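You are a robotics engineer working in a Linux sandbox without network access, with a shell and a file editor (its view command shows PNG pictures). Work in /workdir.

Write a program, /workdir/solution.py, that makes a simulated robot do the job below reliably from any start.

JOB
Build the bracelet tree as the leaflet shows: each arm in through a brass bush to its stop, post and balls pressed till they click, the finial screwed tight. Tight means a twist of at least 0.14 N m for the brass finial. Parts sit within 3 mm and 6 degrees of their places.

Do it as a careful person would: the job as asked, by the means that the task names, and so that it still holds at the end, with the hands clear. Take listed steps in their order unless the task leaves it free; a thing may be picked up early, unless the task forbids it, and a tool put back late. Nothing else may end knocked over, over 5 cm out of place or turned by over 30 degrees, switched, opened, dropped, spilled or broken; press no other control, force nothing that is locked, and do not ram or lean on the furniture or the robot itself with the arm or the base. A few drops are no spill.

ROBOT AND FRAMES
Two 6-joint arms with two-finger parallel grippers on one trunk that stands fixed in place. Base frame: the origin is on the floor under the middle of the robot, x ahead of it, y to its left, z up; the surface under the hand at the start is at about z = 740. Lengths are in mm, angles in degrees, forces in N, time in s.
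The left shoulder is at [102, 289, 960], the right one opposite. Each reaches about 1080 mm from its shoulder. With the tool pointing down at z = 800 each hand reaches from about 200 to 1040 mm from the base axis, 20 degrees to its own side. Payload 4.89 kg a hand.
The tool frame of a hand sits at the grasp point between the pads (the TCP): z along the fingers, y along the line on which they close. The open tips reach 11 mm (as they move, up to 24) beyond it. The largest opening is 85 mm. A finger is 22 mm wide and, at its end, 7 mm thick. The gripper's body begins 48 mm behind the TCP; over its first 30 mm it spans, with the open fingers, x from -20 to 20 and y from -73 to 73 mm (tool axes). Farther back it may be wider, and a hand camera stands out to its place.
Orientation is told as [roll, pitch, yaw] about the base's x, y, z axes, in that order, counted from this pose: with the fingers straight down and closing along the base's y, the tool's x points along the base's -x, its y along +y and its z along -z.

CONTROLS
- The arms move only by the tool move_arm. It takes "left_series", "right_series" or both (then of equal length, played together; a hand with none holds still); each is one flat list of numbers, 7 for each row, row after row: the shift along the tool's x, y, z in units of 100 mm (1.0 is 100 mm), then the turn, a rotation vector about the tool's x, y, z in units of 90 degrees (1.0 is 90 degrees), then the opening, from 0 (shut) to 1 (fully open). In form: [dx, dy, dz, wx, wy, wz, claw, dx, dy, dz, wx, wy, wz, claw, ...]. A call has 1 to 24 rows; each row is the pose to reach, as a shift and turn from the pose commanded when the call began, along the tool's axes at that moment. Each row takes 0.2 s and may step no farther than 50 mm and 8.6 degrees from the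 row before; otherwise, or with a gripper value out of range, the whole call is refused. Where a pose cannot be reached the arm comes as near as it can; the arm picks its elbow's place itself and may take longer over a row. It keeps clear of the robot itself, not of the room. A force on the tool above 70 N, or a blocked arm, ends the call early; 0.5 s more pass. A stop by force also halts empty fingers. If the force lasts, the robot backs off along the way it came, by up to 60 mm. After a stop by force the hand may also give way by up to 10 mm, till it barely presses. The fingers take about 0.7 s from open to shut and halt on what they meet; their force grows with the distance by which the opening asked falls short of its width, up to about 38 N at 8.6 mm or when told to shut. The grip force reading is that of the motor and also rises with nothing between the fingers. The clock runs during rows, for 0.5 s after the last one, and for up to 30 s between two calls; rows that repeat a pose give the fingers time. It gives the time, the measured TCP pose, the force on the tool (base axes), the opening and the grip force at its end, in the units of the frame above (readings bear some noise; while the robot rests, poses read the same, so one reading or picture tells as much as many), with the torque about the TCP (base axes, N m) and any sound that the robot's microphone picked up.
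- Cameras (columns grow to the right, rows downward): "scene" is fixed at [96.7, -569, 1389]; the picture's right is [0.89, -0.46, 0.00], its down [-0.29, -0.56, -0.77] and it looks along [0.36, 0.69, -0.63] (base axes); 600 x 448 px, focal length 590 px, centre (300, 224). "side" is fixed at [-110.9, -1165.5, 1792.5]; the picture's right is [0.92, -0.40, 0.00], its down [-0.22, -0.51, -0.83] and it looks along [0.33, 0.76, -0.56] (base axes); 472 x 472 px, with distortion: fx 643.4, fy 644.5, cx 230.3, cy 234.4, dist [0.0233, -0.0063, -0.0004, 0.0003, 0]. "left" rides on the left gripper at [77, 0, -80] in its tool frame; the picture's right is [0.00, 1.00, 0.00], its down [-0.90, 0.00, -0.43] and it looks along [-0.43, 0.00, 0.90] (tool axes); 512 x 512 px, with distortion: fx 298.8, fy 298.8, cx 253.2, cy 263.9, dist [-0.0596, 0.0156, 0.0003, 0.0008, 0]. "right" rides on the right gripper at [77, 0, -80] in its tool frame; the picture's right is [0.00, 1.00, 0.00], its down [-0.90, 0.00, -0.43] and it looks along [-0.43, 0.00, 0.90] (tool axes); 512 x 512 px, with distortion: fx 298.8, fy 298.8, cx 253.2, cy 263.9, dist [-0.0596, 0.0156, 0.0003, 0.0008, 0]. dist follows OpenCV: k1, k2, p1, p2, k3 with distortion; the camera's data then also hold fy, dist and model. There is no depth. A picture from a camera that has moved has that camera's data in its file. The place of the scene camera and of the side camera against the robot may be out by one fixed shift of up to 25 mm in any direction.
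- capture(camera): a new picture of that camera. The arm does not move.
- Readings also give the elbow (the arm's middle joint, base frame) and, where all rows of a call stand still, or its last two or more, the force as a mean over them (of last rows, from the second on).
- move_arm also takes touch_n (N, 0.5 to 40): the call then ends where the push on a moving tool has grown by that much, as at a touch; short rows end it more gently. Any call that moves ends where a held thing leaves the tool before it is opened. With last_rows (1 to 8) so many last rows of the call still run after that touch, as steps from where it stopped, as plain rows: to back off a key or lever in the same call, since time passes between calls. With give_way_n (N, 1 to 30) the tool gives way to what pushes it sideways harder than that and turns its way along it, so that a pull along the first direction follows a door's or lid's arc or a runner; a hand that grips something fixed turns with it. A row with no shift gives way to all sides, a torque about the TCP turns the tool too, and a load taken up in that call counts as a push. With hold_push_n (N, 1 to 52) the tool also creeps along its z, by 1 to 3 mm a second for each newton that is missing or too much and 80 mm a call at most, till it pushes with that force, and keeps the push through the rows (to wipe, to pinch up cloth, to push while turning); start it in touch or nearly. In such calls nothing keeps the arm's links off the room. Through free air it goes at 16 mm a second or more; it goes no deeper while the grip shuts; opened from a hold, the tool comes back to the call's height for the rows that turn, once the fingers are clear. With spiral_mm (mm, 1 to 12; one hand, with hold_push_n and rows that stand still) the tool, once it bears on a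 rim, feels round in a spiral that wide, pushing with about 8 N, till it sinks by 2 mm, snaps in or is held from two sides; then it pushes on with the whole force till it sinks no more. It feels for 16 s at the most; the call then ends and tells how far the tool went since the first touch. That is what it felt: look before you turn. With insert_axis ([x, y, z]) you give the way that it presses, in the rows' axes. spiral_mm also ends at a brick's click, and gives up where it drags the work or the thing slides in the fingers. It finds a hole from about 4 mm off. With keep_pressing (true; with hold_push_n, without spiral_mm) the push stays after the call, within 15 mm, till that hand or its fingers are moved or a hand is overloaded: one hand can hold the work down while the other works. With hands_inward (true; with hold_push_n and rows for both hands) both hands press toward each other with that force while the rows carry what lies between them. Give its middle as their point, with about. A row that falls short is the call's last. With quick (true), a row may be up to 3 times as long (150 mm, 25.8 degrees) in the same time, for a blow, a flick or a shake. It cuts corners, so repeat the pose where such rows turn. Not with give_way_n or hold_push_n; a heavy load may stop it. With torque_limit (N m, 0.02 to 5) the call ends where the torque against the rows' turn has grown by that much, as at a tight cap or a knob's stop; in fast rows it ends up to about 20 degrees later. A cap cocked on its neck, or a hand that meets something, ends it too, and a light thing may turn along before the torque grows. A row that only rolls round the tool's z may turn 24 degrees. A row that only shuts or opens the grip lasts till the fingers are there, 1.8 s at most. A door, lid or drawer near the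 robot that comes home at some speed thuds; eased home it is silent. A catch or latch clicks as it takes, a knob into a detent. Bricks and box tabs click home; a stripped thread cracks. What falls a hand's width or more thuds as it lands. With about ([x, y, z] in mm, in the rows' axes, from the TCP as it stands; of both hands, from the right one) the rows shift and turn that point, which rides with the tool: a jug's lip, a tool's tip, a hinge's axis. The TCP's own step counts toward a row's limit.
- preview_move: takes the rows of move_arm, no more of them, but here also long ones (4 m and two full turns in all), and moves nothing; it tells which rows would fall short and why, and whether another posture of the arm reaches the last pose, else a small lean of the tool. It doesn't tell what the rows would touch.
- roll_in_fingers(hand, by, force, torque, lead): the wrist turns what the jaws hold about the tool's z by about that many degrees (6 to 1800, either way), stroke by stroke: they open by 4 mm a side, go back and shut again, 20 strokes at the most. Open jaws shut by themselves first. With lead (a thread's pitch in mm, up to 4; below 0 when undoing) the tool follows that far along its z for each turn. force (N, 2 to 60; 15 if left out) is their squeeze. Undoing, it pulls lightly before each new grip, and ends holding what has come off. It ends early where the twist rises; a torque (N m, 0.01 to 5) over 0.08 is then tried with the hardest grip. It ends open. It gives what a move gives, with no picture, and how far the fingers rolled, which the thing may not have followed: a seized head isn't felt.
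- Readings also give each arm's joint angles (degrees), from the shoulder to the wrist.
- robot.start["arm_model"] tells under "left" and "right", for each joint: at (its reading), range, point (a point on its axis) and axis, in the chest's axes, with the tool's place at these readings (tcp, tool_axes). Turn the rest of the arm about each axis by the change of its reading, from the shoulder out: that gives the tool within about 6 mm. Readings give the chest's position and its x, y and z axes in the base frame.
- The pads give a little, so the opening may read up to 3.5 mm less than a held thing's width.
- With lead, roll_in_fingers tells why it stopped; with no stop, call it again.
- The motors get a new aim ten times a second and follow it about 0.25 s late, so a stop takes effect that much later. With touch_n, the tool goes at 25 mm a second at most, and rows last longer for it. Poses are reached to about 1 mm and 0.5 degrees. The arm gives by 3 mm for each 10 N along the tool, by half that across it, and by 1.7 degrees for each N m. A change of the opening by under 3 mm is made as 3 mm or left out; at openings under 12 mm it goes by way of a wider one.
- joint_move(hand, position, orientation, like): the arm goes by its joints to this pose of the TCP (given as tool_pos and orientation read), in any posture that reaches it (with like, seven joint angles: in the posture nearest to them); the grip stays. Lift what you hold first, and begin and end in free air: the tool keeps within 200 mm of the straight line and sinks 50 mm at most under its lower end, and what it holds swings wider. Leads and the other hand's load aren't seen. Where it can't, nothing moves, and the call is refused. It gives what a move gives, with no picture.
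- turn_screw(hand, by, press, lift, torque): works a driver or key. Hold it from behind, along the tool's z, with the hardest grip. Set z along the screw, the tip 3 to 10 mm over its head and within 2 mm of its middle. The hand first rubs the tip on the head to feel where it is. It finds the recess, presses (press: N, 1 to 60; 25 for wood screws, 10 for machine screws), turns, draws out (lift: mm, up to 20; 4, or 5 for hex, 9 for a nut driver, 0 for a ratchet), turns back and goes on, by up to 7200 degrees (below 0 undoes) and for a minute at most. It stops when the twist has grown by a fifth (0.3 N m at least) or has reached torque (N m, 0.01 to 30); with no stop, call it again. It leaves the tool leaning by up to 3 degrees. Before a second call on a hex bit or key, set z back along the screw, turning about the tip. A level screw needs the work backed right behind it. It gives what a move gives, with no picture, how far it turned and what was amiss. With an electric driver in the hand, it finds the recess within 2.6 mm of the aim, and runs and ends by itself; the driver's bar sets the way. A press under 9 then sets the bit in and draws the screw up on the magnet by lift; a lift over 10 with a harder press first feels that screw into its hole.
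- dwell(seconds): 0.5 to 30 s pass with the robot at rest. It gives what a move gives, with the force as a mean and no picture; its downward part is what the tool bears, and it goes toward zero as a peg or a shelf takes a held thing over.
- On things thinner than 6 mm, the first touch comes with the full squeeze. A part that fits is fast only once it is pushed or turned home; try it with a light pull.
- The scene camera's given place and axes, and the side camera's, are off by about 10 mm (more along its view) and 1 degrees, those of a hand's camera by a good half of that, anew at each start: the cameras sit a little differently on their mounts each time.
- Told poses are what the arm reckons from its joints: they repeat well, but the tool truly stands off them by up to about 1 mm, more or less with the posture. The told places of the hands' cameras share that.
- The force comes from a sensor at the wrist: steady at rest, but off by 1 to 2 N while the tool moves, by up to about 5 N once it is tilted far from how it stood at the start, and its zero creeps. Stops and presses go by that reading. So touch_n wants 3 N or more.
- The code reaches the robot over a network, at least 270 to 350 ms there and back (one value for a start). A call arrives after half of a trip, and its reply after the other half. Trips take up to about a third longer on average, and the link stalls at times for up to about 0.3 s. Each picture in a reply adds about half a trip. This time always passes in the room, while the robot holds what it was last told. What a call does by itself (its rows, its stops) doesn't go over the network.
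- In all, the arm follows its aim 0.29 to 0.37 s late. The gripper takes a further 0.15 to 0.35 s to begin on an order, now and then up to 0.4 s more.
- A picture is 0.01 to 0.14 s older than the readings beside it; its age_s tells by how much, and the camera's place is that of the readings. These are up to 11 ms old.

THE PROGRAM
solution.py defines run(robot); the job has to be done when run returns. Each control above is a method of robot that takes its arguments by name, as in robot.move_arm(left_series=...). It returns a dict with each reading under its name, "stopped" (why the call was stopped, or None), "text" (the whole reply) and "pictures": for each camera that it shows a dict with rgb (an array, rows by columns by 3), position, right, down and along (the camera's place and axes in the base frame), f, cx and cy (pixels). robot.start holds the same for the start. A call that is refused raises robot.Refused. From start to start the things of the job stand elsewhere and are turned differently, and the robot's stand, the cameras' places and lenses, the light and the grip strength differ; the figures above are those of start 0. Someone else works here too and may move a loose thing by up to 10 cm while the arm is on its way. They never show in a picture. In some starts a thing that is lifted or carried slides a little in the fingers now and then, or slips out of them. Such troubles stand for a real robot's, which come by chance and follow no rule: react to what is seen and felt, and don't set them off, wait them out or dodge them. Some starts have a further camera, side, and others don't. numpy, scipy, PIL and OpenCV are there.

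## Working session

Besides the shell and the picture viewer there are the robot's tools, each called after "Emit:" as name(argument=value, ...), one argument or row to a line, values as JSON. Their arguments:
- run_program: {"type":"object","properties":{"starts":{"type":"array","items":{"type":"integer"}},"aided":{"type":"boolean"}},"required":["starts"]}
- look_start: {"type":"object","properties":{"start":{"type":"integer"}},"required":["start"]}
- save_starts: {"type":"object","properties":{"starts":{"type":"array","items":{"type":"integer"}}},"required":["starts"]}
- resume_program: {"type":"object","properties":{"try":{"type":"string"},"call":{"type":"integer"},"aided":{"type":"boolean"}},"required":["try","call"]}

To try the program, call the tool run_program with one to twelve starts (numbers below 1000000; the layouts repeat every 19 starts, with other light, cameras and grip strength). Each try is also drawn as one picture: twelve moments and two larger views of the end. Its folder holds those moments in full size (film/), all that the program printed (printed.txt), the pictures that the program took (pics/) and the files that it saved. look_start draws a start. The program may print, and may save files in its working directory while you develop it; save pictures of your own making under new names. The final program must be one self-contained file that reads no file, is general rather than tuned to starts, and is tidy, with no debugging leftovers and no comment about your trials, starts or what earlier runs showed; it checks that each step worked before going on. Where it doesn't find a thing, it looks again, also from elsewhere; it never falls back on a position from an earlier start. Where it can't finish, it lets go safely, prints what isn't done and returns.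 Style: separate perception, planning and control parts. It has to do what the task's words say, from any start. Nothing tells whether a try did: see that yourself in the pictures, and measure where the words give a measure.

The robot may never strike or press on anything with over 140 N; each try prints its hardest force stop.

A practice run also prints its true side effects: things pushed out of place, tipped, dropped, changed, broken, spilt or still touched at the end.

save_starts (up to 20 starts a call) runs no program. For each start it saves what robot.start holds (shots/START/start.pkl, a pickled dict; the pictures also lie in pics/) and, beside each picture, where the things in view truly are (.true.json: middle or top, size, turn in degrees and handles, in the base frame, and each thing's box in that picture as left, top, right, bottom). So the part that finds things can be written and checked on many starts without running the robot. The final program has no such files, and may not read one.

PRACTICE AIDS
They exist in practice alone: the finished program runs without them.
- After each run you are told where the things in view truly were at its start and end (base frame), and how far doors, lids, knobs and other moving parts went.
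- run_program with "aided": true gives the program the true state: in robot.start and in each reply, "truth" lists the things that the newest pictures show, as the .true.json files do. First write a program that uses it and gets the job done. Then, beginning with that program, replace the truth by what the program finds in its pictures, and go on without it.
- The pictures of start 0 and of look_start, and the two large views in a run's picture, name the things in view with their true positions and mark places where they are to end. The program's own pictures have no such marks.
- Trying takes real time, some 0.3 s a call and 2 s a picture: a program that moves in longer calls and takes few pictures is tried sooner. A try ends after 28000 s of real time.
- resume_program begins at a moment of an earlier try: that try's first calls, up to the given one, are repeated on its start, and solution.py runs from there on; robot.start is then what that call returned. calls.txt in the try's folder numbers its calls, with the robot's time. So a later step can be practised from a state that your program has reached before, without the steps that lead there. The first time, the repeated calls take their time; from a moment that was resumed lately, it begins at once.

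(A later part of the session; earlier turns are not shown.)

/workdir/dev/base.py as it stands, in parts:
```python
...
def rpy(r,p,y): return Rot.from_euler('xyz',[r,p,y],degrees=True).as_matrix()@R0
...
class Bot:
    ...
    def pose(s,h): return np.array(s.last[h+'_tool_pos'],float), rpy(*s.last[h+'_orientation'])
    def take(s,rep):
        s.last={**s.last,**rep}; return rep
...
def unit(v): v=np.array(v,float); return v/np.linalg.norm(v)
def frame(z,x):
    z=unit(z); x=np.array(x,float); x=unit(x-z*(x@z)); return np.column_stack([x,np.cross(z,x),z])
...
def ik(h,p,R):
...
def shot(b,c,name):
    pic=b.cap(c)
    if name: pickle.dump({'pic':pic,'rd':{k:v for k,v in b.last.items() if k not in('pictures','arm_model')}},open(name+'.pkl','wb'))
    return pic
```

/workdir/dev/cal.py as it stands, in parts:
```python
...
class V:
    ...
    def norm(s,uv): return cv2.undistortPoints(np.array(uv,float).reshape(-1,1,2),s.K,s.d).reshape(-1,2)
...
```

View /workdir/v/a.png

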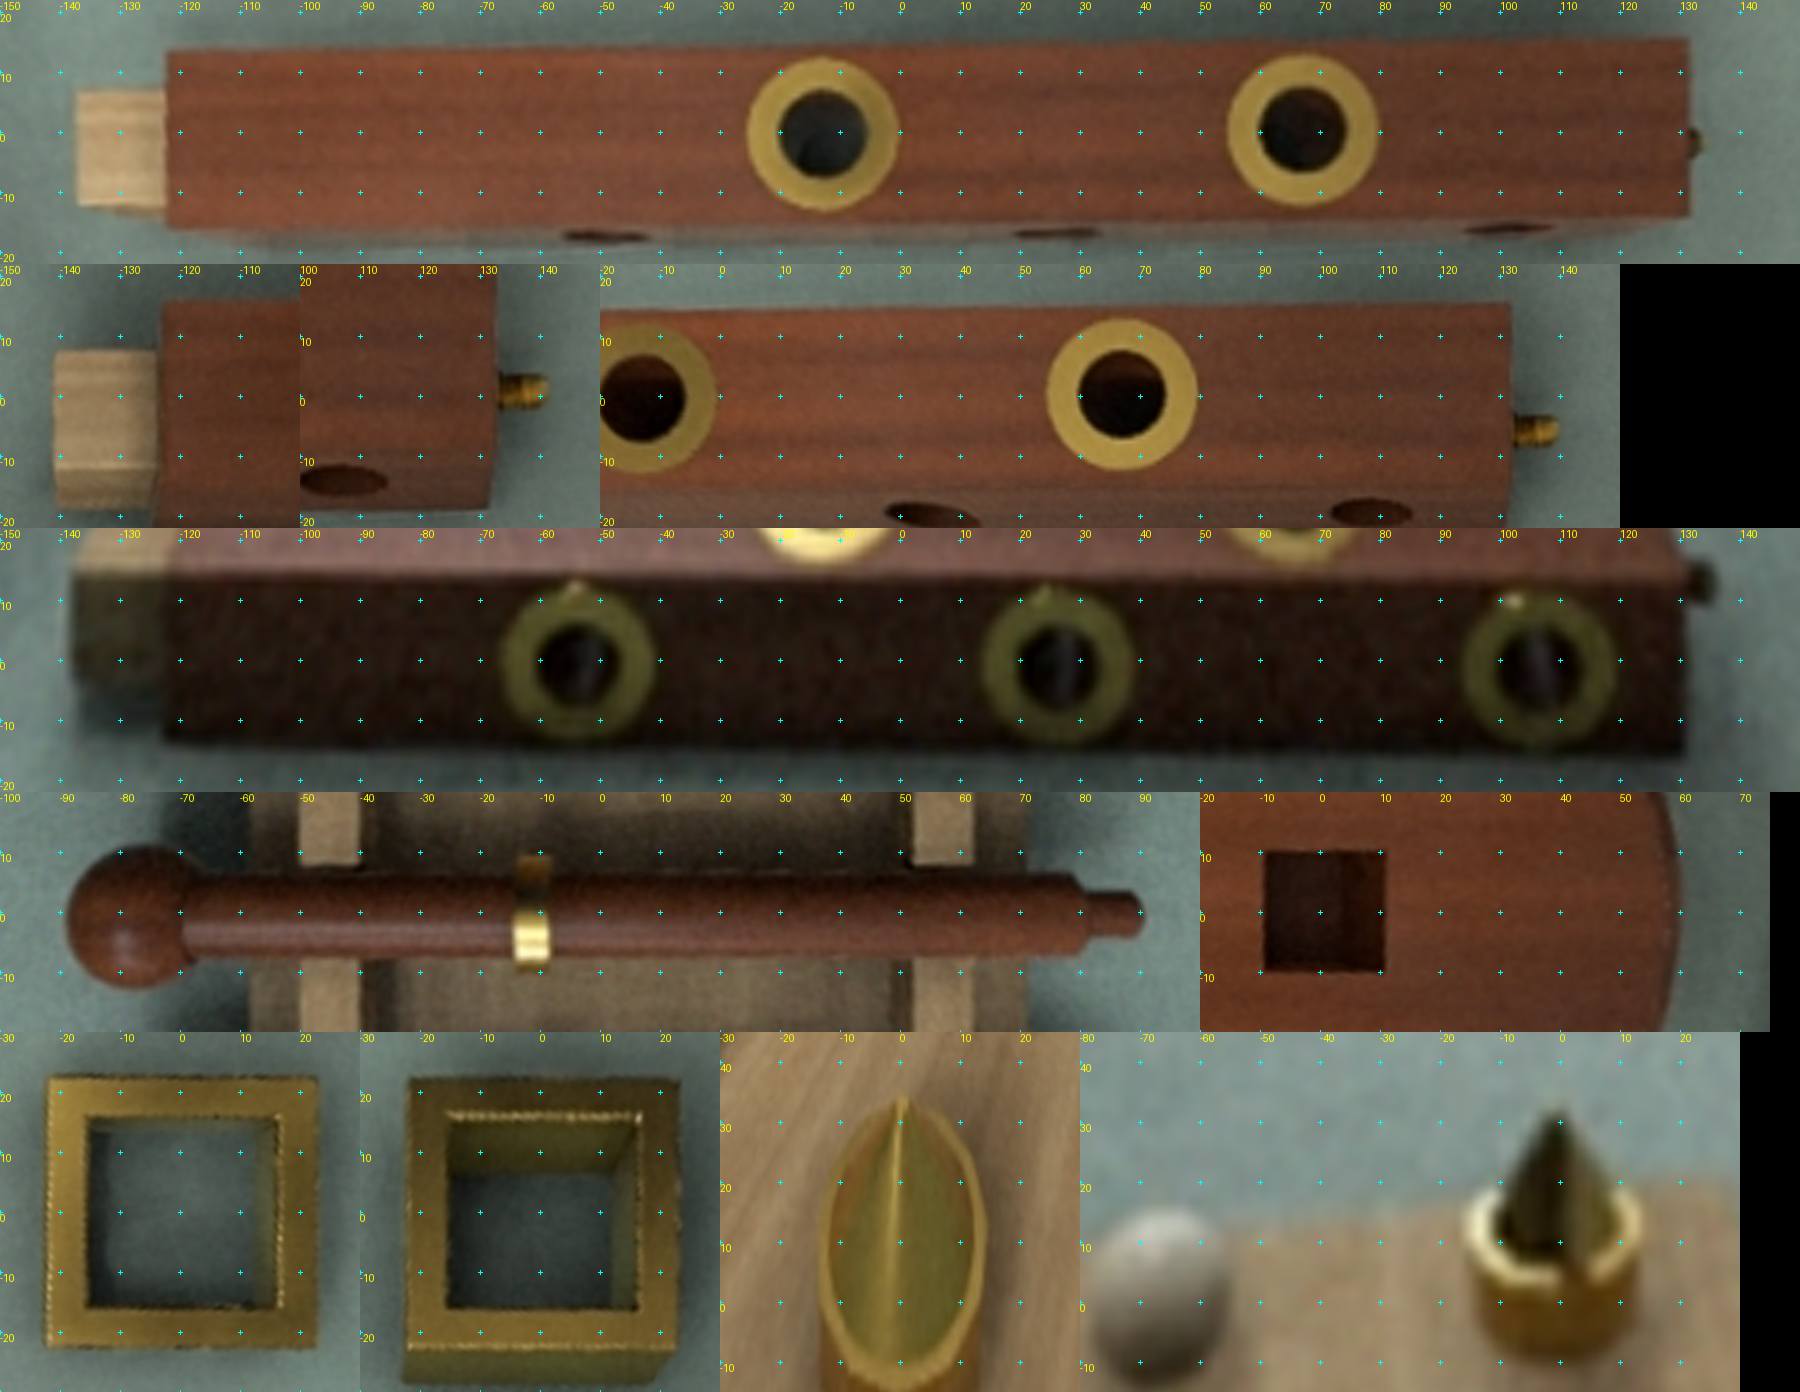

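View /workdir/v/b.png

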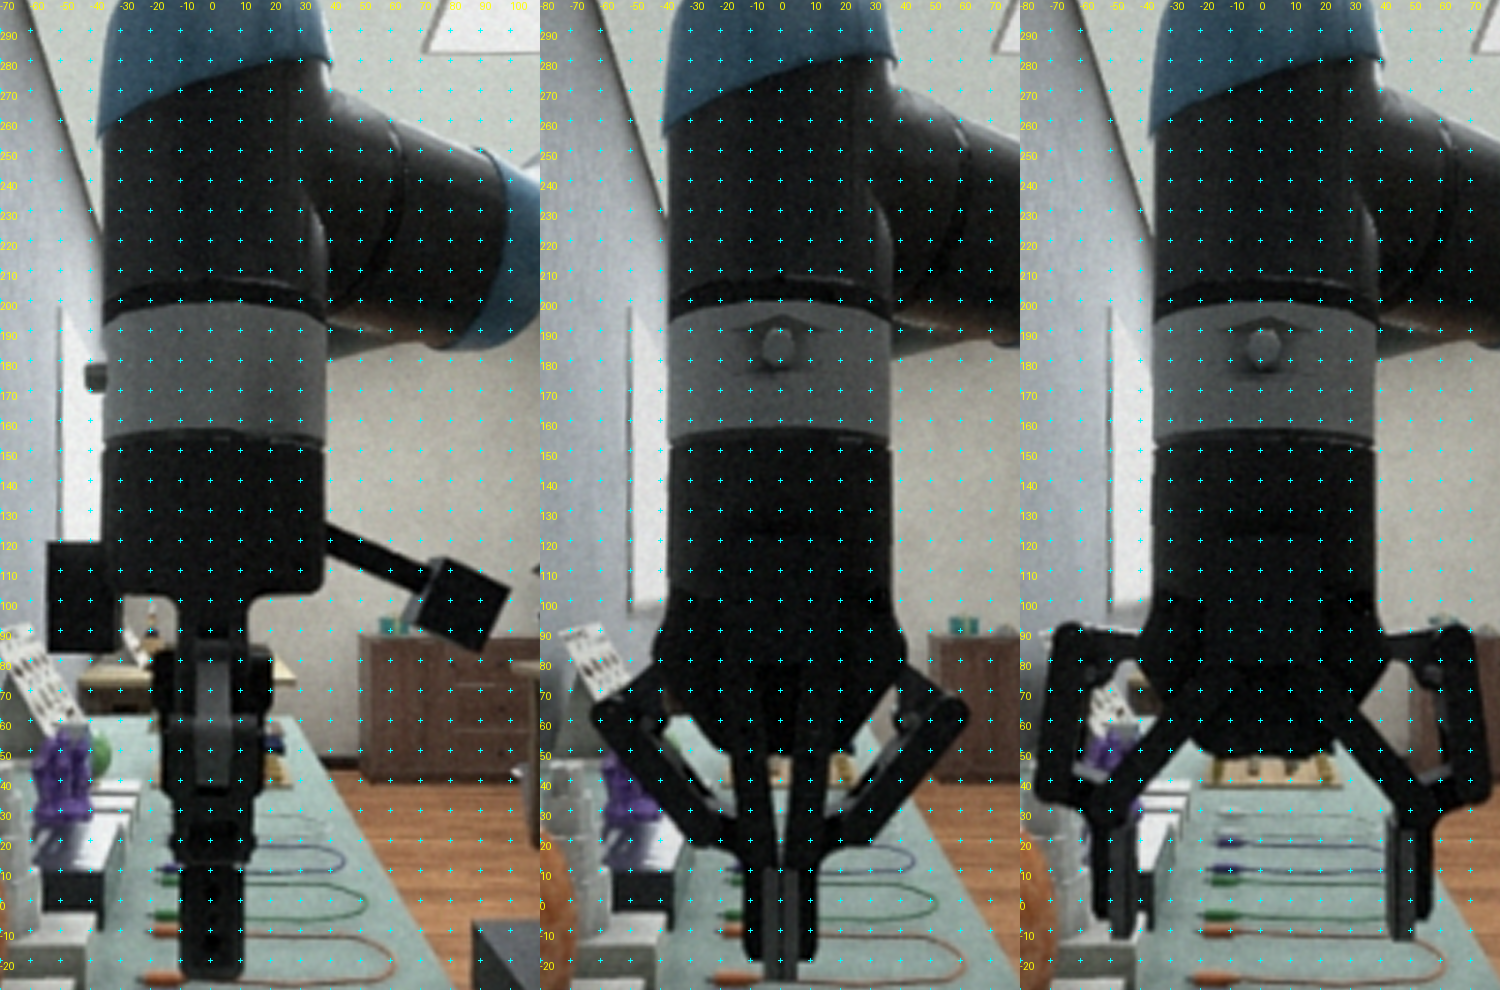

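```bash
cd /workdir && cat > dev/base2.py <<'E'
exec(open('/workdir/dev/base.py').read())
from scipy.spatial.transform import Slerp
np.set_printoptions(precision=2,suppress=True,linewidth=200)
Z=np.array([0,0,1.])
def azv(a): return np.array([math.cos(math.radians(a)),math.sin(math.radians(a)),0])
def rot(axis,deg): return Rot.from_rotvec(unit(axis)*deg,degrees=True).as_matrix()
class B(Bot):
    def __init__(s,robot):
        Bot.__init__(s,robot); s.cmd={h:s.pose(h) for h in('left','right')}
        for h in s.grip:
            if s.last[h+'_finger_force']>8: s.grip[h]=0
    def sync(s,h): s.cmd[h]=s.pose(h)
    def rows(s,h,poses):
        p0,Ra=s.cmd[h]; out=[]
        for p,R in poses: out+=list(Ra.T@(p-p0)/100)+list(Rot.from_matrix(Ra.T@R).as_rotvec(degrees=True)/90)+[s.grip[h]]
        return [float(x) for x in out]
    def path(s,h,p,R,step=40,ang=7.5):
        p0,Ra=s.cmd[h]; p=np.array(p,float)
        q0,q1=ik(h,p0,Ra),ik(h,p,R)
        n=max(1,int(math.ceil(max(np.linalg.norm(p-p0)/step,np.degrees(Rot.from_matrix(Ra.T@R).magnitude())/ang))))
        while True:
            out=[]
            for t in np.arange(1,n+1)/n:
                pp=p0+(p-p0)*t; Rt=Slerp([0,1],Rot.from_matrix([Ra,R]))(t).as_matrix()
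                if n>3:
                    z=unit(Ra[:,2]*(1-t)+R[:,2]*t); Rt=frame(z,Rt[:,0]); q=ik(h,pp,Rt)
                    Rt=Rt@rot([0,0,1],(q0[5]+(q1[5]-q0[5])*t-q[5])*(1 if h=='right' else -1))
                out.append((pp,Rt))
            Rs=[Ra]+[o[1] for o in out]
            if max(np.degrees(Rot.from_matrix(a.T@b).magnitude()) for a,b in zip(Rs,Rs[1:]))<8.3: return out
            n+=2
    def go(s,h,p,R=None,grip=None,step=40,ang=7.5,hold=1,tag=None,**kw):
        if R is None: R=s.cmd[h][1]
        if grip is not None: s.grip[h]=grip
        P=s.path(h,p,R,step,ang); P+=[P[-1]]*hold
        while P:
            c,P=P[:24],P[24:]
            rep=s.take(s.r.move_arm(**{h+'_series':s.rows(h,c)},**kw)); s.cmd[h]=c[-1]
            if rep['stopped']: s.sync(h); break
        if tag or rep['stopped']: s.show(h,tag,rep,(np.array(p),R))
        return rep
    def show(s,h,tag,rep,want=None):
        p,R=s.pose(h); w=want or s.cmd[h]
        extra={k:v for k,v in rep.items() if not(k.startswith('left') or k.startswith('right') or k.startswith('chest') or k in('text','time','truth','pictures','stopped'))}
        lines=[l for l in rep['text'].split('\n') if not(l.startswith(('left','right','chest','time')))]
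        print(f"[{tag}] {h} t={rep['time']} p={p} e={p-w[0]} r={Rot.from_matrix(R@w[1].T).as_rotvec(degrees=True)} F={np.array(s.last[h+'_ft_force'])} M={np.array(s.last[h+'_wrist_torque'])} o={s.last[h+'_opening']} g={s.last[h+'_finger_force']}",rep['stopped'] or '',extra or '',lines or '')
    def rel(s,h,d,**kw): return s.go(h,s.cmd[h][0]+np.array(d),**kw)
    def fingers(s,h,g,tag=None): return s.rel(h,[0,0,0],grip=g,hold=2,tag=tag)
    def things(s,c='scene',names=None,name=None):
        shot(s,c,name)
        T=s.last.get('truth'); T=T['things'] if isinstance(T,dict) else T
        for t in T or []:
            if names and any(n in t['name'] for n in names): print('    ',{k:v for k,v in t.items() if k not in('box','size')})
        return T
E
cat > dev/e3.py <<'E'
exec(open('/workdir/dev/base2.py').read())
def run(robot):
    b=B(robot)
    b.go('left',[400,500,1100],rpy(0,0,0),tag='l')
    u=azv(-2.6); c=np.array([355,-37,755.]); sh=c-122.3*u
    R=frame(-Z-u,-u+Z); g=sh+103*u+Z*10
    b.go('right',g+Z*100,R,grip=.7,tag='above')
    b.go('right',g+Z*20,R,tag='above')
    b.go('right',g,R,step=10,tag='at')
    b.fingers('right',0,'shut'); shot(b,'right','p0')
    b.rel('right',Z*30,step=10,tag='lift')
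    b.rel('right',Z*150,tag='lift')
    # post frame in tool frame
    P=np.column_stack([np.cross(Z,u),Z,u])  # B, A, up
    Rp=R.T@P; pp=R.T@(sh-g)
    Pw=np.column_stack([azv(100),azv(190),Z]); Rt=Pw@Rp.T
    tgt=np.array([568,107,770.])-Rt@pp
    b.go('right',tgt+[-100,-60,80],Rt,tag='turned')
    b.go('right',tgt+Z*60,Rt,tag='over')
    b.go('right',tgt+Z*25,Rt,step=10,tag='over'); b.things('scene',['post','foot'],'p1'); shot(b,'right','p1r')
    for i in range(16):
        r=b.rel('right',-Z*(2 if i<12 else 3),tag=f'down{i}')
    b.things('scene',['post','foot'],'p2')
E
cp dev/e3.py solution.py
```

```text
(no output)
```

Emit:
run_program(
  starts=[0],
  aided=true,
)

```text
start 0: the program ran to its end; ended at 47 s after 30 calls; force stops 0; side effects: tree post is still touched; picture: runs/004_start0/film.png
truly, at the start (base frame, mm): weighted tree foot middle [568.0, 107.0, 755.0], turned 10.0 degrees; square collar middle [387.0, 165.0, 748.0], turned -68.0 degrees; cross arm middle [381.0, 460.0, 765.0], turned -94.0 degrees; cross arm middle [378.0, 418.0, 765.0], turned -94.0 degrees; cross arm middle [375.0, 377.0, 765.0], turned -94.0 degrees; cross arm middle [372.0, 336.0, 765.0], turned -94.0 degrees; cross arm middle [369.0, 293.0, 765.0], turned -94.0 degrees; tree post middle [355.0, -37.0, 755.0], turned -93.0 degrees; end ball middle [259.0, -121.0, 758.0], turned -99.0 degrees; end ball middle [249.0, -180.0, 758.0], turned -99.0 degrees; end ball middle [323.0, -131.0, 758.0], turned -99.0 degrees; end ball middle [313.0, -191.0, 758.0], turned -99.0 degrees; end ball middle [387.0, -142.0, 758.0], turned -99.0 degrees; brass finial middle [377.0, -201.0, 765.0], turned -99.0 degrees; arm rest board middle [381.0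, 377.0, 752.0], turned -94.0 degrees; leaflet middle [767.0, 174.0, 873.0], turned -90.0 degrees
truly, at the end (base frame, mm): weighted tree foot middle [568.0, 107.0, 755.0], turned 10.0 degrees; square collar middle [387.0, 165.0, 748.0], turned -68.0 degrees; cross arm middle [381.0, 460.0, 765.0], turned -94.0 degrees; cross arm middle [378.0, 418.0, 765.0], turned -94.0 degrees; cross arm middle [375.0, 377.0, 765.0], turned -94.0 degrees; cross arm middle [372.0, 336.0, 765.0], turned -94.0 degrees; cross arm middle [369.0, 293.0, 765.0], turned -94.0 degrees; tree post middle [568.0, 107.0, 893.0], turned -80.0 degrees; end ball middle [259.0, -121.0, 758.0], turned -99.0 degrees; end ball middle [249.0, -180.0, 758.0], turned -99.0 degrees; end ball middle [323.0, -131.0, 758.0], turned -99.0 degrees; end ball middle [313.0, -191.0, 758.0], turned -99.0 degrees; end ball middle [387.0, -142.0, 758.0], turned -99.0 degrees; brass finial middle [377.0, -201.0, 765.0], turned -99.0 degrees; leaflet middle [767.0, 174.0, 873.0], turned -90.0 degrees; arm rest board middle [381.0, 377.0, 752.0], turned -94.0 degrees
=[ 0.4  0.7 -2.1] M=[-0.07  0.11 -0.09] o=30.1 g=38.5   
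[down1] right t=26.4 p=[557.9 105.1 894.7] e=[-0.25 -0.16  0.7 ] r=[-0.12  0.28  0.03] F=[ 0.2  0.6 -2. ] M=[-0.06  0.08 -0.08] o=30.1 g=37.6   
[down2] right t=27.8 p=[557.8 105.4 891.9] e=[-0.35  0.14 -0.1 ] r=[-0.12  0.28  0.03] F=[ 0.3  0.6 -2. ] M=[-0.06  0.11 -0.08] o=30.1 g=38.1   
[down3] right t=29.2 p=[557.7 105.5 890.4] e=[-0.45  0.24  0.4 ] r=[-0.12  0.28  0.03] F=[-0.1  0.5 -2.2] M=[-0.04  0.04 -0.08] o=30.1 g=38.3   
[down4] right t=30.6 p=[558.  105.5 887.9] e=[-0.15  0.24 -0.1 ] r=[-0.17  0.17  0.06] F=[ 0.6  0.5 -2.6] M=[-0.09 -0.07 -0.13] o=30.1 g=37.3   
[down5] right t=32.0 p=[558.1 105.3 886.6] e=[-0.05  0.04  0.6 ] r=[-0.19  0.27  0.06] F=[ 0.3  0.3 -2.5] M=[-0.06  0.04 -0.08] o=30.1 g=38.0   
[down6] right t=33.4 p=[558.3 105.3 884.1] e=[0.15 0.04 0.1 ] r=[-0.19  0.27  0.06] F=[-0.1  0.7 -1.9] M=[-0.13  0.08 -0.11] o=30.1 g=37.1   
[down7] right t=34.8 p=[558.3 105.5 881.8] e=[ 0.15  0.24 -0.2 ] r=[-0.19  0.27  0.06] F=[ 0.5  0.2 -1.8] M=[-0.08  0.07 -0.07] o=30.1 g=37.5   
[down8] right t=36.2 p=[558.3 105.4 880.5] e=[0.15 0.14 0.5 ] r=[-0.19  0.27  0.06] F=[ 0.1  0.1 -1.9] M=[-0.05  0.09 -0.05] o=30.1 g=38.0   
[down9] right t=37.6 p=[557.9 105.  878.2] e=[-0.25 -0.26  0.2 ] r=[-0.02  0.1   0.1 ] F=[ 0.1 -0.1 -1.7] M=[-0.25  0.16 -0.15] o=30.1 g=37.9   
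[down10] right t=39.0 p=[557.8 105.3 876.8] e=[-0.35  0.04  0.8 ] r=[0.07 0.01 0.07] F=[ 0.1 -0.1 -1.8] M=[-0.15  0.02 -0.11] o=30.1 g=37.9   
[down11] right t=40.4 p=[558.1 105.  874.5] e=[-0.05 -0.26  0.5 ] r=[ 0.07  0.01 -0.03] F=[-0.4  0.3 -1.4] M=[-0.14  0.03 -0.12] o=30.1 g=37.4   
[down12] right t=41.8 p=[557.6 105.1 874.2] e=[-0.55 -0.16  3.2 ] r=[ 0.1  -0.18  0.07] F=[-0.5 -1.   4.6] M=[-0.14 -0.02 -0.08] o=30.1 g=37.8   
[down13] right t=43.2 p=[557.8 105.  873.5] e=[-0.35 -0.26  5.5 ] r=[ 0.14 -0.38 -0.03] F=[ 0.9 -0.7  8.6] M=[-0.2  -0.06 -0.09] o=30.1 g=37.6  {'heard': 'snap'} ['heard: snap']
[down14] right t=44.5 p=[557.8 105.  873.5] e=[-0.35 -0.26  8.5 ] r=[ 0.14 -0.38 -0.03] F=[ 0.1 -1.  12.8] M=[-0.25  0.01 -0.11] o=30.1 g=37.5   
[down15] right t=45.9 p=[557.8 105.  873.4] e=[-0.35 -0.26 11.4 ] r=[ 0.28 -0.76 -0.06] F=[-0.4 -1.8 18.3] M=[-0.23 -0.12 -0.1 ] o=30.1 g=38.5   
     {'name': 'weighted tree foot', 'centre': [568.0, 107.0, 755.0], 'yaw': 10.0, 'tilt': 0, 'foot_top_z': [740.0, 770.0]}
     {'name': 'tree post', 'centre': [568.0, 107.0, 893.0], 'yaw': -80.0, 'tilt': 0, 'foot_top_z': [752.0, 1034.0]}
```

```bash
cd /workdir && cat $(ls -d runs/* | tail -1)/printed.txt
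```

```text
[l] left t=2.3 p=[ 400.1  499.9 1099.8] e=[ 0.1 -0.1 -0.2] r=[-0.2 -0.2 -0.1] F=[ 1.3 -0.2  0.3] M=[0.04 0.16 0.01] o=85.2 g=0.1   
[above] right t=5.1 p=[335.2 -36.3 864.9] e=[-0.52 -0.18 -0.1 ] r=[-0.08 -0.1   0.07] F=[-0.7  0.   1.8] M=[ 0.06 -0.32 -0.01] o=59.2 g=0.0   
[above] right t=6.7 p=[335.2 -36.  785.3] e=[-0.52  0.12  0.3 ] r=[-0.08 -0.1   0.07] F=[-0.5  0.1  1.9] M=[ 0.04 -0.3   0.01] o=59.2 g=0.1   
[at] right t=8.2 p=[335.5 -36.3 765.5] e=[-0.22 -0.18  0.5 ] r=[-0.07  0.    0.07] F=[-0.4  0.2  2. ] M=[ 0.02 -0.32  0.03] o=59.2 g=0.0   
[shut] right t=10.4 p=[335.4 -36.4 765.4] e=[-0.32 -0.28  0.4 ] r=[-0.07  0.    0.07] F=[-0.7 -0.1  2. ] M=[ 0.06 -0.3   0.  ] o=30.1 g=37.7   
[lift] right t=12.7 p=[335.  -35.9 795.4] e=[-0.72  0.22  0.4 ] r=[-0.07  0.1   0.07] F=[-0.3  0.5  0. ] M=[ 0.   -0.2   0.02] o=30.1 g=37.7   
[lift] right t=14.7 p=[335.5 -36.6 945.4] e=[-0.22 -0.48  0.4 ] r=[-0.07  0.1   0.07] F=[-0.5  0.3 -0.1] M=[ 0.02 -0.22  0.02] o=30.1 g=37.8   
[turned] right t=18.9 p=[458.   45.2 953.1] e=[-0.15 -0.06  0.1 ] r=[-0.12  0.28  0.03] F=[-0.5  0.3 -2.7] M=[-0.04 -0.03 -0.09] o=30.1 g=37.7   
[over] right t=20.7 p=[557.6 104.8 932.9] e=[-0.55 -0.46 -0.1 ] r=[-0.12  0.28  0.13] F=[-0.4  0.5 -2.4] M=[-0.05 -0.02 -0.1 ] o=30.1 g=38.2   
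[over] right t=22.7 p=[558.1 105.1 898.3] e=[-0.05 -0.16  0.3 ] r=[-0.12  0.28  0.13] F=[ 0.1  0.1 -2.1] M=[-0.01  0.08 -0.04] o=30.1 g=37.7   
     {'name': 'weighted tree foot', 'centre': [568.0, 107.0, 755.0], 'yaw': 10.0, 'tilt': 0, 'foot_top_z': [740.0, 770.0]}
     {'name': 'tree post', 'centre': [568.0, 107.0, 918.0], 'yaw': -80.0, 'tilt': 0, 'foot_top_z': [777.0, 1059.0]}
[down0] right t=25.1 p=[558.1 105.2 896.1] e=[-0.05 -0.06  0.1 ] r=[-0.12  0.28  0.03] F=[ 0.4  0.7 -2.1] M=[-0.07  0.11 -0.09] o=30.1 g=38.5   
[down1] right t=26.4 p=[557.9 105.1 894.7] e=[-0.25 -0.16  0.7 ] r=[-0.12  0.28  0.03] F=[ 0.2  0.6 -2. ] M=[-0.06  0.08 -0.08] o=30.1 g=37.6   
[down2] right t=27.8 p=[557.8 105.4 891.9] e=[-0.35  0.14 -0.1 ] r=[-0.12  0.28  0.03] F=[ 0.3  0.6 -2. ] M=[-0.06  0.11 -0.08] o=30.1 g=38.1   
[down3] right t=29.2 p=[557.7 105.5 890.4] e=[-0.45  0.24  0.4 ] r=[-0.12  0.28  0.03] F=[-0.1  0.5 -2.2] M=[-0.04  0.04 -0.08] o=30.1 g=38.3   
[down4] right t=30.6 p=[558.  105.5 887.9] e=[-0.15  0.24 -0.1 ] r=[-0.17  0.17  0.06] F=[ 0.6  0.5 -2.6] M=[-0.09 -0.07 -0.13] o=30.1 g=37.3   
[down5] right t=32.0 p=[558.1 105.3 886.6] e=[-0.05  0.04  0.6 ] r=[-0.19  0.27  0.06] F=[ 0.3  0.3 -2.5] M=[-0.06  0.04 -0.08] o=30.1 g=38.0   
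[down6] right t=33.4 p=[558.3 105.3 884.1] e=[0.15 0.04 0.1 ] r=[-0.19  0.27  0.06] F=[-0.1  0.7 -1.9] M=[-0.13  0.08 -0.11] o=30.1 g=37.1   
[down7] right t=34.8 p=[558.3 105.5 881.8] e=[ 0.15  0.24 -0.2 ] r=[-0.19  0.27  0.06] F=[ 0.5  0.2 -1.8] M=[-0.08  0.07 -0.07] o=30.1 g=37.5   
[down8] right t=36.2 p=[558.3 105.4 880.5] e=[0.15 0.14 0.5 ] r=[-0.19  0.27  0.06] F=[ 0.1  0.1 -1.9] M=[-0.05  0.09 -0.05] o=30.1 g=38.0   
[down9] right t=37.6 p=[557.9 105.  878.2] e=[-0.25 -0.26  0.2 ] r=[-0.02  0.1   0.1 ] F=[ 0.1 -0.1 -1.7] M=[-0.25  0.16 -0.15] o=30.1 g=37.9   
[down10] right t=39.0 p=[557.8 105.3 876.8] e=[-0.35  0.04  0.8 ] r=[0.07 0.01 0.07] F=[ 0.1 -0.1 -1.8] M=[-0.15  0.02 -0.11] o=30.1 g=37.9   
[down11] right t=40.4 p=[558.1 105.  874.5] e=[-0.05 -0.26  0.5 ] r=[ 0.07  0.01 -0.03] F=[-0.4  0.3 -1.4] M=[-0.14  0.03 -0.12] o=30.1 g=37.4   
[down12] right t=41.8 p=[557.6 105.1 874.2] e=[-0.55 -0.16  3.2 ] r=[ 0.1  -0.18  0.07] F=[-0.5 -1.   4.6] M=[-0.14 -0.02 -0.08] o=30.1 g=37.8   
[down13] right t=43.2 p=[557.8 105.  873.5] e=[-0.35 -0.26  5.5 ] r=[ 0.14 -0.38 -0.03] F=[ 0.9 -0.7  8.6] M=[-0.2  -0.06 -0.09] o=30.1 g=37.6  {'heard': 'snap'} ['heard: snap']
[down14] right t=44.5 p=[557.8 105.  873.5] e=[-0.35 -0.26  8.5 ] r=[ 0.14 -0.38 -0.03] F=[ 0.1 -1.  12.8] M=[-0.25  0.01 -0.11] o=30.1 g=37.5   
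[down15] right t=45.9 p=[557.8 105.  873.4] e=[-0.35 -0.26 11.4 ] r=[ 0.28 -0.76 -0.06] F=[-0.4 -1.8 18.3] M=[-0.23 -0.12 -0.1 ] o=30.1 g=38.5   
     {'name': 'weighted tree foot', 'centre': [568.0, 107.0, 755.0], 'yaw': 10.0, 'tilt': 0, 'foot_top_z': [740.0, 770.0]}
     {'name': 'tree post', 'centre': [568.0, 107.0, 893.0], 'yaw': -80.0, 'tilt': 0, 'foot_top_z': [752.0, 1034.0]}
```

```bash
cd /workdir && cat > dev/e4.py <<'E'
exec(open('/workdir/dev/base2.py').read())
def tilt(az,th,below=True):
    s,c=math.sin(math.radians(th)),math.cos(math.radians(th)); z=azv(az)*s-Z*c
    return frame(z,-azv(az)*c-Z*s)
def run(robot):
    b=B(robot); h='right'
    b.rel(h,Z*11,step=5,tag='unload'); b.sync(h)
    b.fingers(h,.65,'open')
    b.rel(h,-b.cmd[h][1][:,2]*120,tag='back')
    F=np.array([568,107,770.])
    R=tilt(22,45); c=np.array([387,165.3,740]); g=c+Z*25.5-azv(22)*7
    b.go(h,g+Z*100,R,grip=.75,tag='above'); b.go(h,g+Z*20,R); b.go(h,g,R,step=10,tag='at'); shot(b,h,'c0')
    b.fingers(h,0,'shut'); b.rel(h,Z*30,step=10,tag='lift'); shot(b,h,'c1')
    b.rel(h,Z*300); R=tilt(10,45); g=F+Z*25.5-azv(10)*7
    b.go(h,g+Z*290,R,tag='over'); b.go(h,g+Z*257,R,step=10,tag='over'); b.things('scene',['collar','post'],'c2'); shot(b,h,'c2r')
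    for i in range(6): b.rel(h,-Z*3,tag=f'down{i}')
    for i in range(6): b.rel(h,-Z*38,step=10,touch_n=8,tag=f'slide{i}')
    b.things('scene',['collar','post'],'c3')
    b.rel(h,-Z*20,step=2,touch_n=4,tag='land')
    b.fingers(h,.75,'open'); b.rel(h,-b.cmd[h][1][:,2]*120,tag='back'); b.things('scene',['collar','post','foot'],'c4')
    b.go(h,[400,-200,1050],rpy(0,0,0))
    h='left'
    for k,(c,hz) in enumerate([([369,293.3,765],70),([372,335.2,765],150)]):
        u=azv(-4); R=tilt(-4,33); g=np.array(c)-36.5*u+Z*17
        b.go(h,g+Z*100,R,grip=.33,tag='above'); b.go(h,g+Z*25,R); b.go(h,g,R,step=8,tag='at'); shot(b,h,f'a0{k}')
        b.fingers(h,0,'shut'); b.rel(h,Z*30,step=10,tag='lift'); shot(b,h,f'a1{k}');b.rel(h,Z*100)
        u=azv(-80); R=tilt(-80,33); g=F+Z*hz+u*(-6.5-36.5)+Z*17
        b.go(h,g-u*140,R,tag='before'); b.go(h,g-u*101,R,step=10,tag='before'); shot(b,h,f'a2{k}'); b.things('scene',['cross arm'],f'a2s{k}')
        for i in range(7): b.rel(h,u*3,tag=f'in{i}')
        for i in range(4): b.rel(h,u*19,step=4,touch_n=8,tag=f'in{i}')
        for i in range(6): b.rel(h,u*2,tag=f'end{i}')
        b.things('scene',['cross arm','foot'],f'a3s{k}')
        if k==0:
            for i in range(8): b.rel(h,-u*3,tag=f'pull{i}')
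            b.things('scene',['cross arm','foot'])
            for i in range(8): b.rel(h,u*3,tag=f'push{i}')
        b.rel(h,-u*5,tag='ease')
        b.fingers(h,.4,'open'); b.rel(h,-b.cmd[h][1][:,2]*80,tag='back'); b.things('scene',['cross arm','foot','post'],f'a4s{k}')
E
cp dev/e4.py solution.py
```

```text
(no output)
```

Emit:
resume_program(
  try="004_start0",
  call=30,
  aided=true,
)

```text
start 0: the program crashed; ended at 181 s after 86 calls; force stops 0; side effects: none; picture: runs/005_start0/film.png
truly, at the start (base frame, mm): weighted tree foot middle [568.0, 107.0, 755.0], turned 10.0 degrees; square collar middle [387.0, 165.0, 748.0], turned -68.0 degrees; cross arm middle [381.0, 460.0, 765.0], turned -94.0 degrees; cross arm middle [378.0, 418.0, 765.0], turned -94.0 degrees; cross arm middle [375.0, 377.0, 765.0], turned -94.0 degrees; cross arm middle [372.0, 336.0, 765.0], turned -94.0 degrees; cross arm middle [369.0, 293.0, 765.0], turned -94.0 degrees; tree post middle [355.0, -37.0, 755.0], turned -93.0 degrees; end ball middle [259.0, -121.0, 758.0], turned -99.0 degrees; end ball middle [249.0, -180.0, 758.0], turned -99.0 degrees; end ball middle [323.0, -131.0, 758.0], turned -99.0 degrees; end ball middle [313.0, -191.0, 758.0], turned -99.0 degrees; end ball middle [387.0, -142.0, 758.0], turned -99.0 degrees; brass finial middle [377.0, -201.0, 765.0], turned -99.0 degrees; arm rest board middle [381.0, 377.0, 752.0], turned -94.0 degrees; leaflet middle [767.0, 174.0, 873.0], turned -90.0 degrees
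truly, at the end (base frame, mm): weighted tree foot middle [569.0, 107.0, 755.0], turned 10.0 degrees; square collar middle [569.0, 107.0, 778.0], turned -81.0 degrees; cross arm middle [381.0, 460.0, 765.0], turned -94.0 degrees; cross arm middle [378.0, 418.0, 765.0], turned -94.0 degrees; cross arm middle [375.0, 377.0, 765.0], turned -94.0 degrees; cross arm middle [372.0, 336.0, 765.0], turned -94.0 degrees; cross arm middle [369.0, 293.0, 765.0], turned -94.0 degrees; tree post middle [569.0, 107.0, 893.0], turned -80.0 degrees; end ball middle [259.0, -121.0, 758.0], turned -99.0 degrees; end ball middle [249.0, -180.0, 758.0], turned -99.0 degrees; end ball middle [323.0, -131.0, 758.0], turned -99.0 degrees; end ball middle [313.0, -191.0, 758.0], turned -99.0 degrees; end ball middle [387.0, -142.0, 758.0], turned -99.0 degrees; brass finial middle [377.0, -201.0, 765.0], turned -99.0 degrees; arm rest board middle [381.0, 377.0, 752.0], turned -94.0 degrees; knob board middle [318.0, -161.0, 747.0], turned -99.0 degrees
.6] M=[-0.35 -0.07 -0.01] o=0.0 g=30.4   
[push5] left t=166.2 p=[599.2 223.2 982. ] e=[ 38.32  75.82 125.  ] r=[-3.1   7.27  6.49] F=[-0.5  1.7 -0.7] M=[-0.27 -0.05 -0.01] o=0.0 g=31.1   
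[push6] left t=167.6 p=[600.  220.7 981.9] e=[ 38.6   76.28 124.9 ] r=[-3.2   7.24  6.49] F=[-1.7  1.7 -1. ] M=[-0.29 -0.2   0.08] o=0.0 g=31.1   
[push7] left t=169.0 p=[601.1 218.2 982. ] e=[ 39.18  76.73 125.  ] r=[-3.2   7.24  6.49] F=[-1.8  1.5 -1.8] M=[-0.33 -0.22  0.11] o=0.0 g=30.5   
[ease] left t=170.4 p=[598.8 222.7 982. ] e=[ 37.75  76.31 125.  ] r=[-3.2   7.24  6.49] F=[-0.2  0.5 -1.3] M=[-0.17 -0.04 -0.02] o=0.0 g=30.1   
[open] left t=172.6 p=[598.9 222.7 982. ] e=[ 37.85  76.31 125.  ] r=[-3.2   7.24  6.49] F=[-0.3  0.4 -1.3] M=[-0.16 -0.05 -0.01] o=34.1 g=0.1   
[back] left t=174.2 p=[ 595.3  268.6 1047.7] e=[ 41.81  79.3  123.61] r=[-3.2   7.24  6.49] F=[-0.8  1.1 -1.5] M=[-0.26 -0.1   0.01] o=34.1 g=0.1   
     {'name': 'weighted tree foot', 'centre': [569.0, 107.0, 755.0], 'yaw': 10.0, 'tilt': 0, 'foot_top_z': [740.0, 770.0]}
     {'name': 'cross arm', 'centre': [381.0, 460.0, 765.0], 'yaw': -94.0, 'tilt': 90, 'foot_top_z': [752.0, 778.0]}
     {'name': 'cross arm', 'centre': [378.0, 418.0, 765.0], 'yaw': -94.0, 'tilt': 90, 'foot_top_z': [752.0, 778.0]}
     {'name': 'cross arm', 'centre': [375.0, 377.0, 765.0], 'yaw': -94.0, 'tilt': 90, 'foot_top_z': [752.0, 778.0]}
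     {'name': 'cross arm', 'centre': [372.0, 336.0, 765.0], 'yaw': -94.0, 'tilt': 90, 'foot_top_z': [752.0, 778.0]}
     {'name': 'cross arm', 'centre': [369.0, 293.0, 765.0], 'yaw': -94.0, 'tilt': 90, 'foot_top_z': [752.0, 778.0]}
     {'name': 'tree post', 'centre': [569.0, 107.0, 893.0], 'yaw': -80.0, 'tilt': 0, 'foot_top_z': [752.0, 1034.0]}
[above] left t=179.3 p=[ 360.   388.9 1027.4] e=[ 24.41  51.15 145.4 ] r=[-3.19  7.42  5.58] F=[ 2.4 -1.2 -0.1] M=[0.16 0.29 0.04] o=27.9 g=0.0   
Traceback (most recent call last):
  File "solution.py", line 25, in run
    b.go(h,g+Z*100,R,grip=.33,tag='above'); b.go(h,g+Z*25,R); b.go(h,g,R,step=8,tag='at'); shot(b,h,f'a0{k}')
                                                              ~~~~^^^^^^^^^^^^^^^^^^^^^^^
  File "<string>", line 35, in go
  File "<string>", line 27, in path
TypeError: 'NoneType' object is not subscriptable
```

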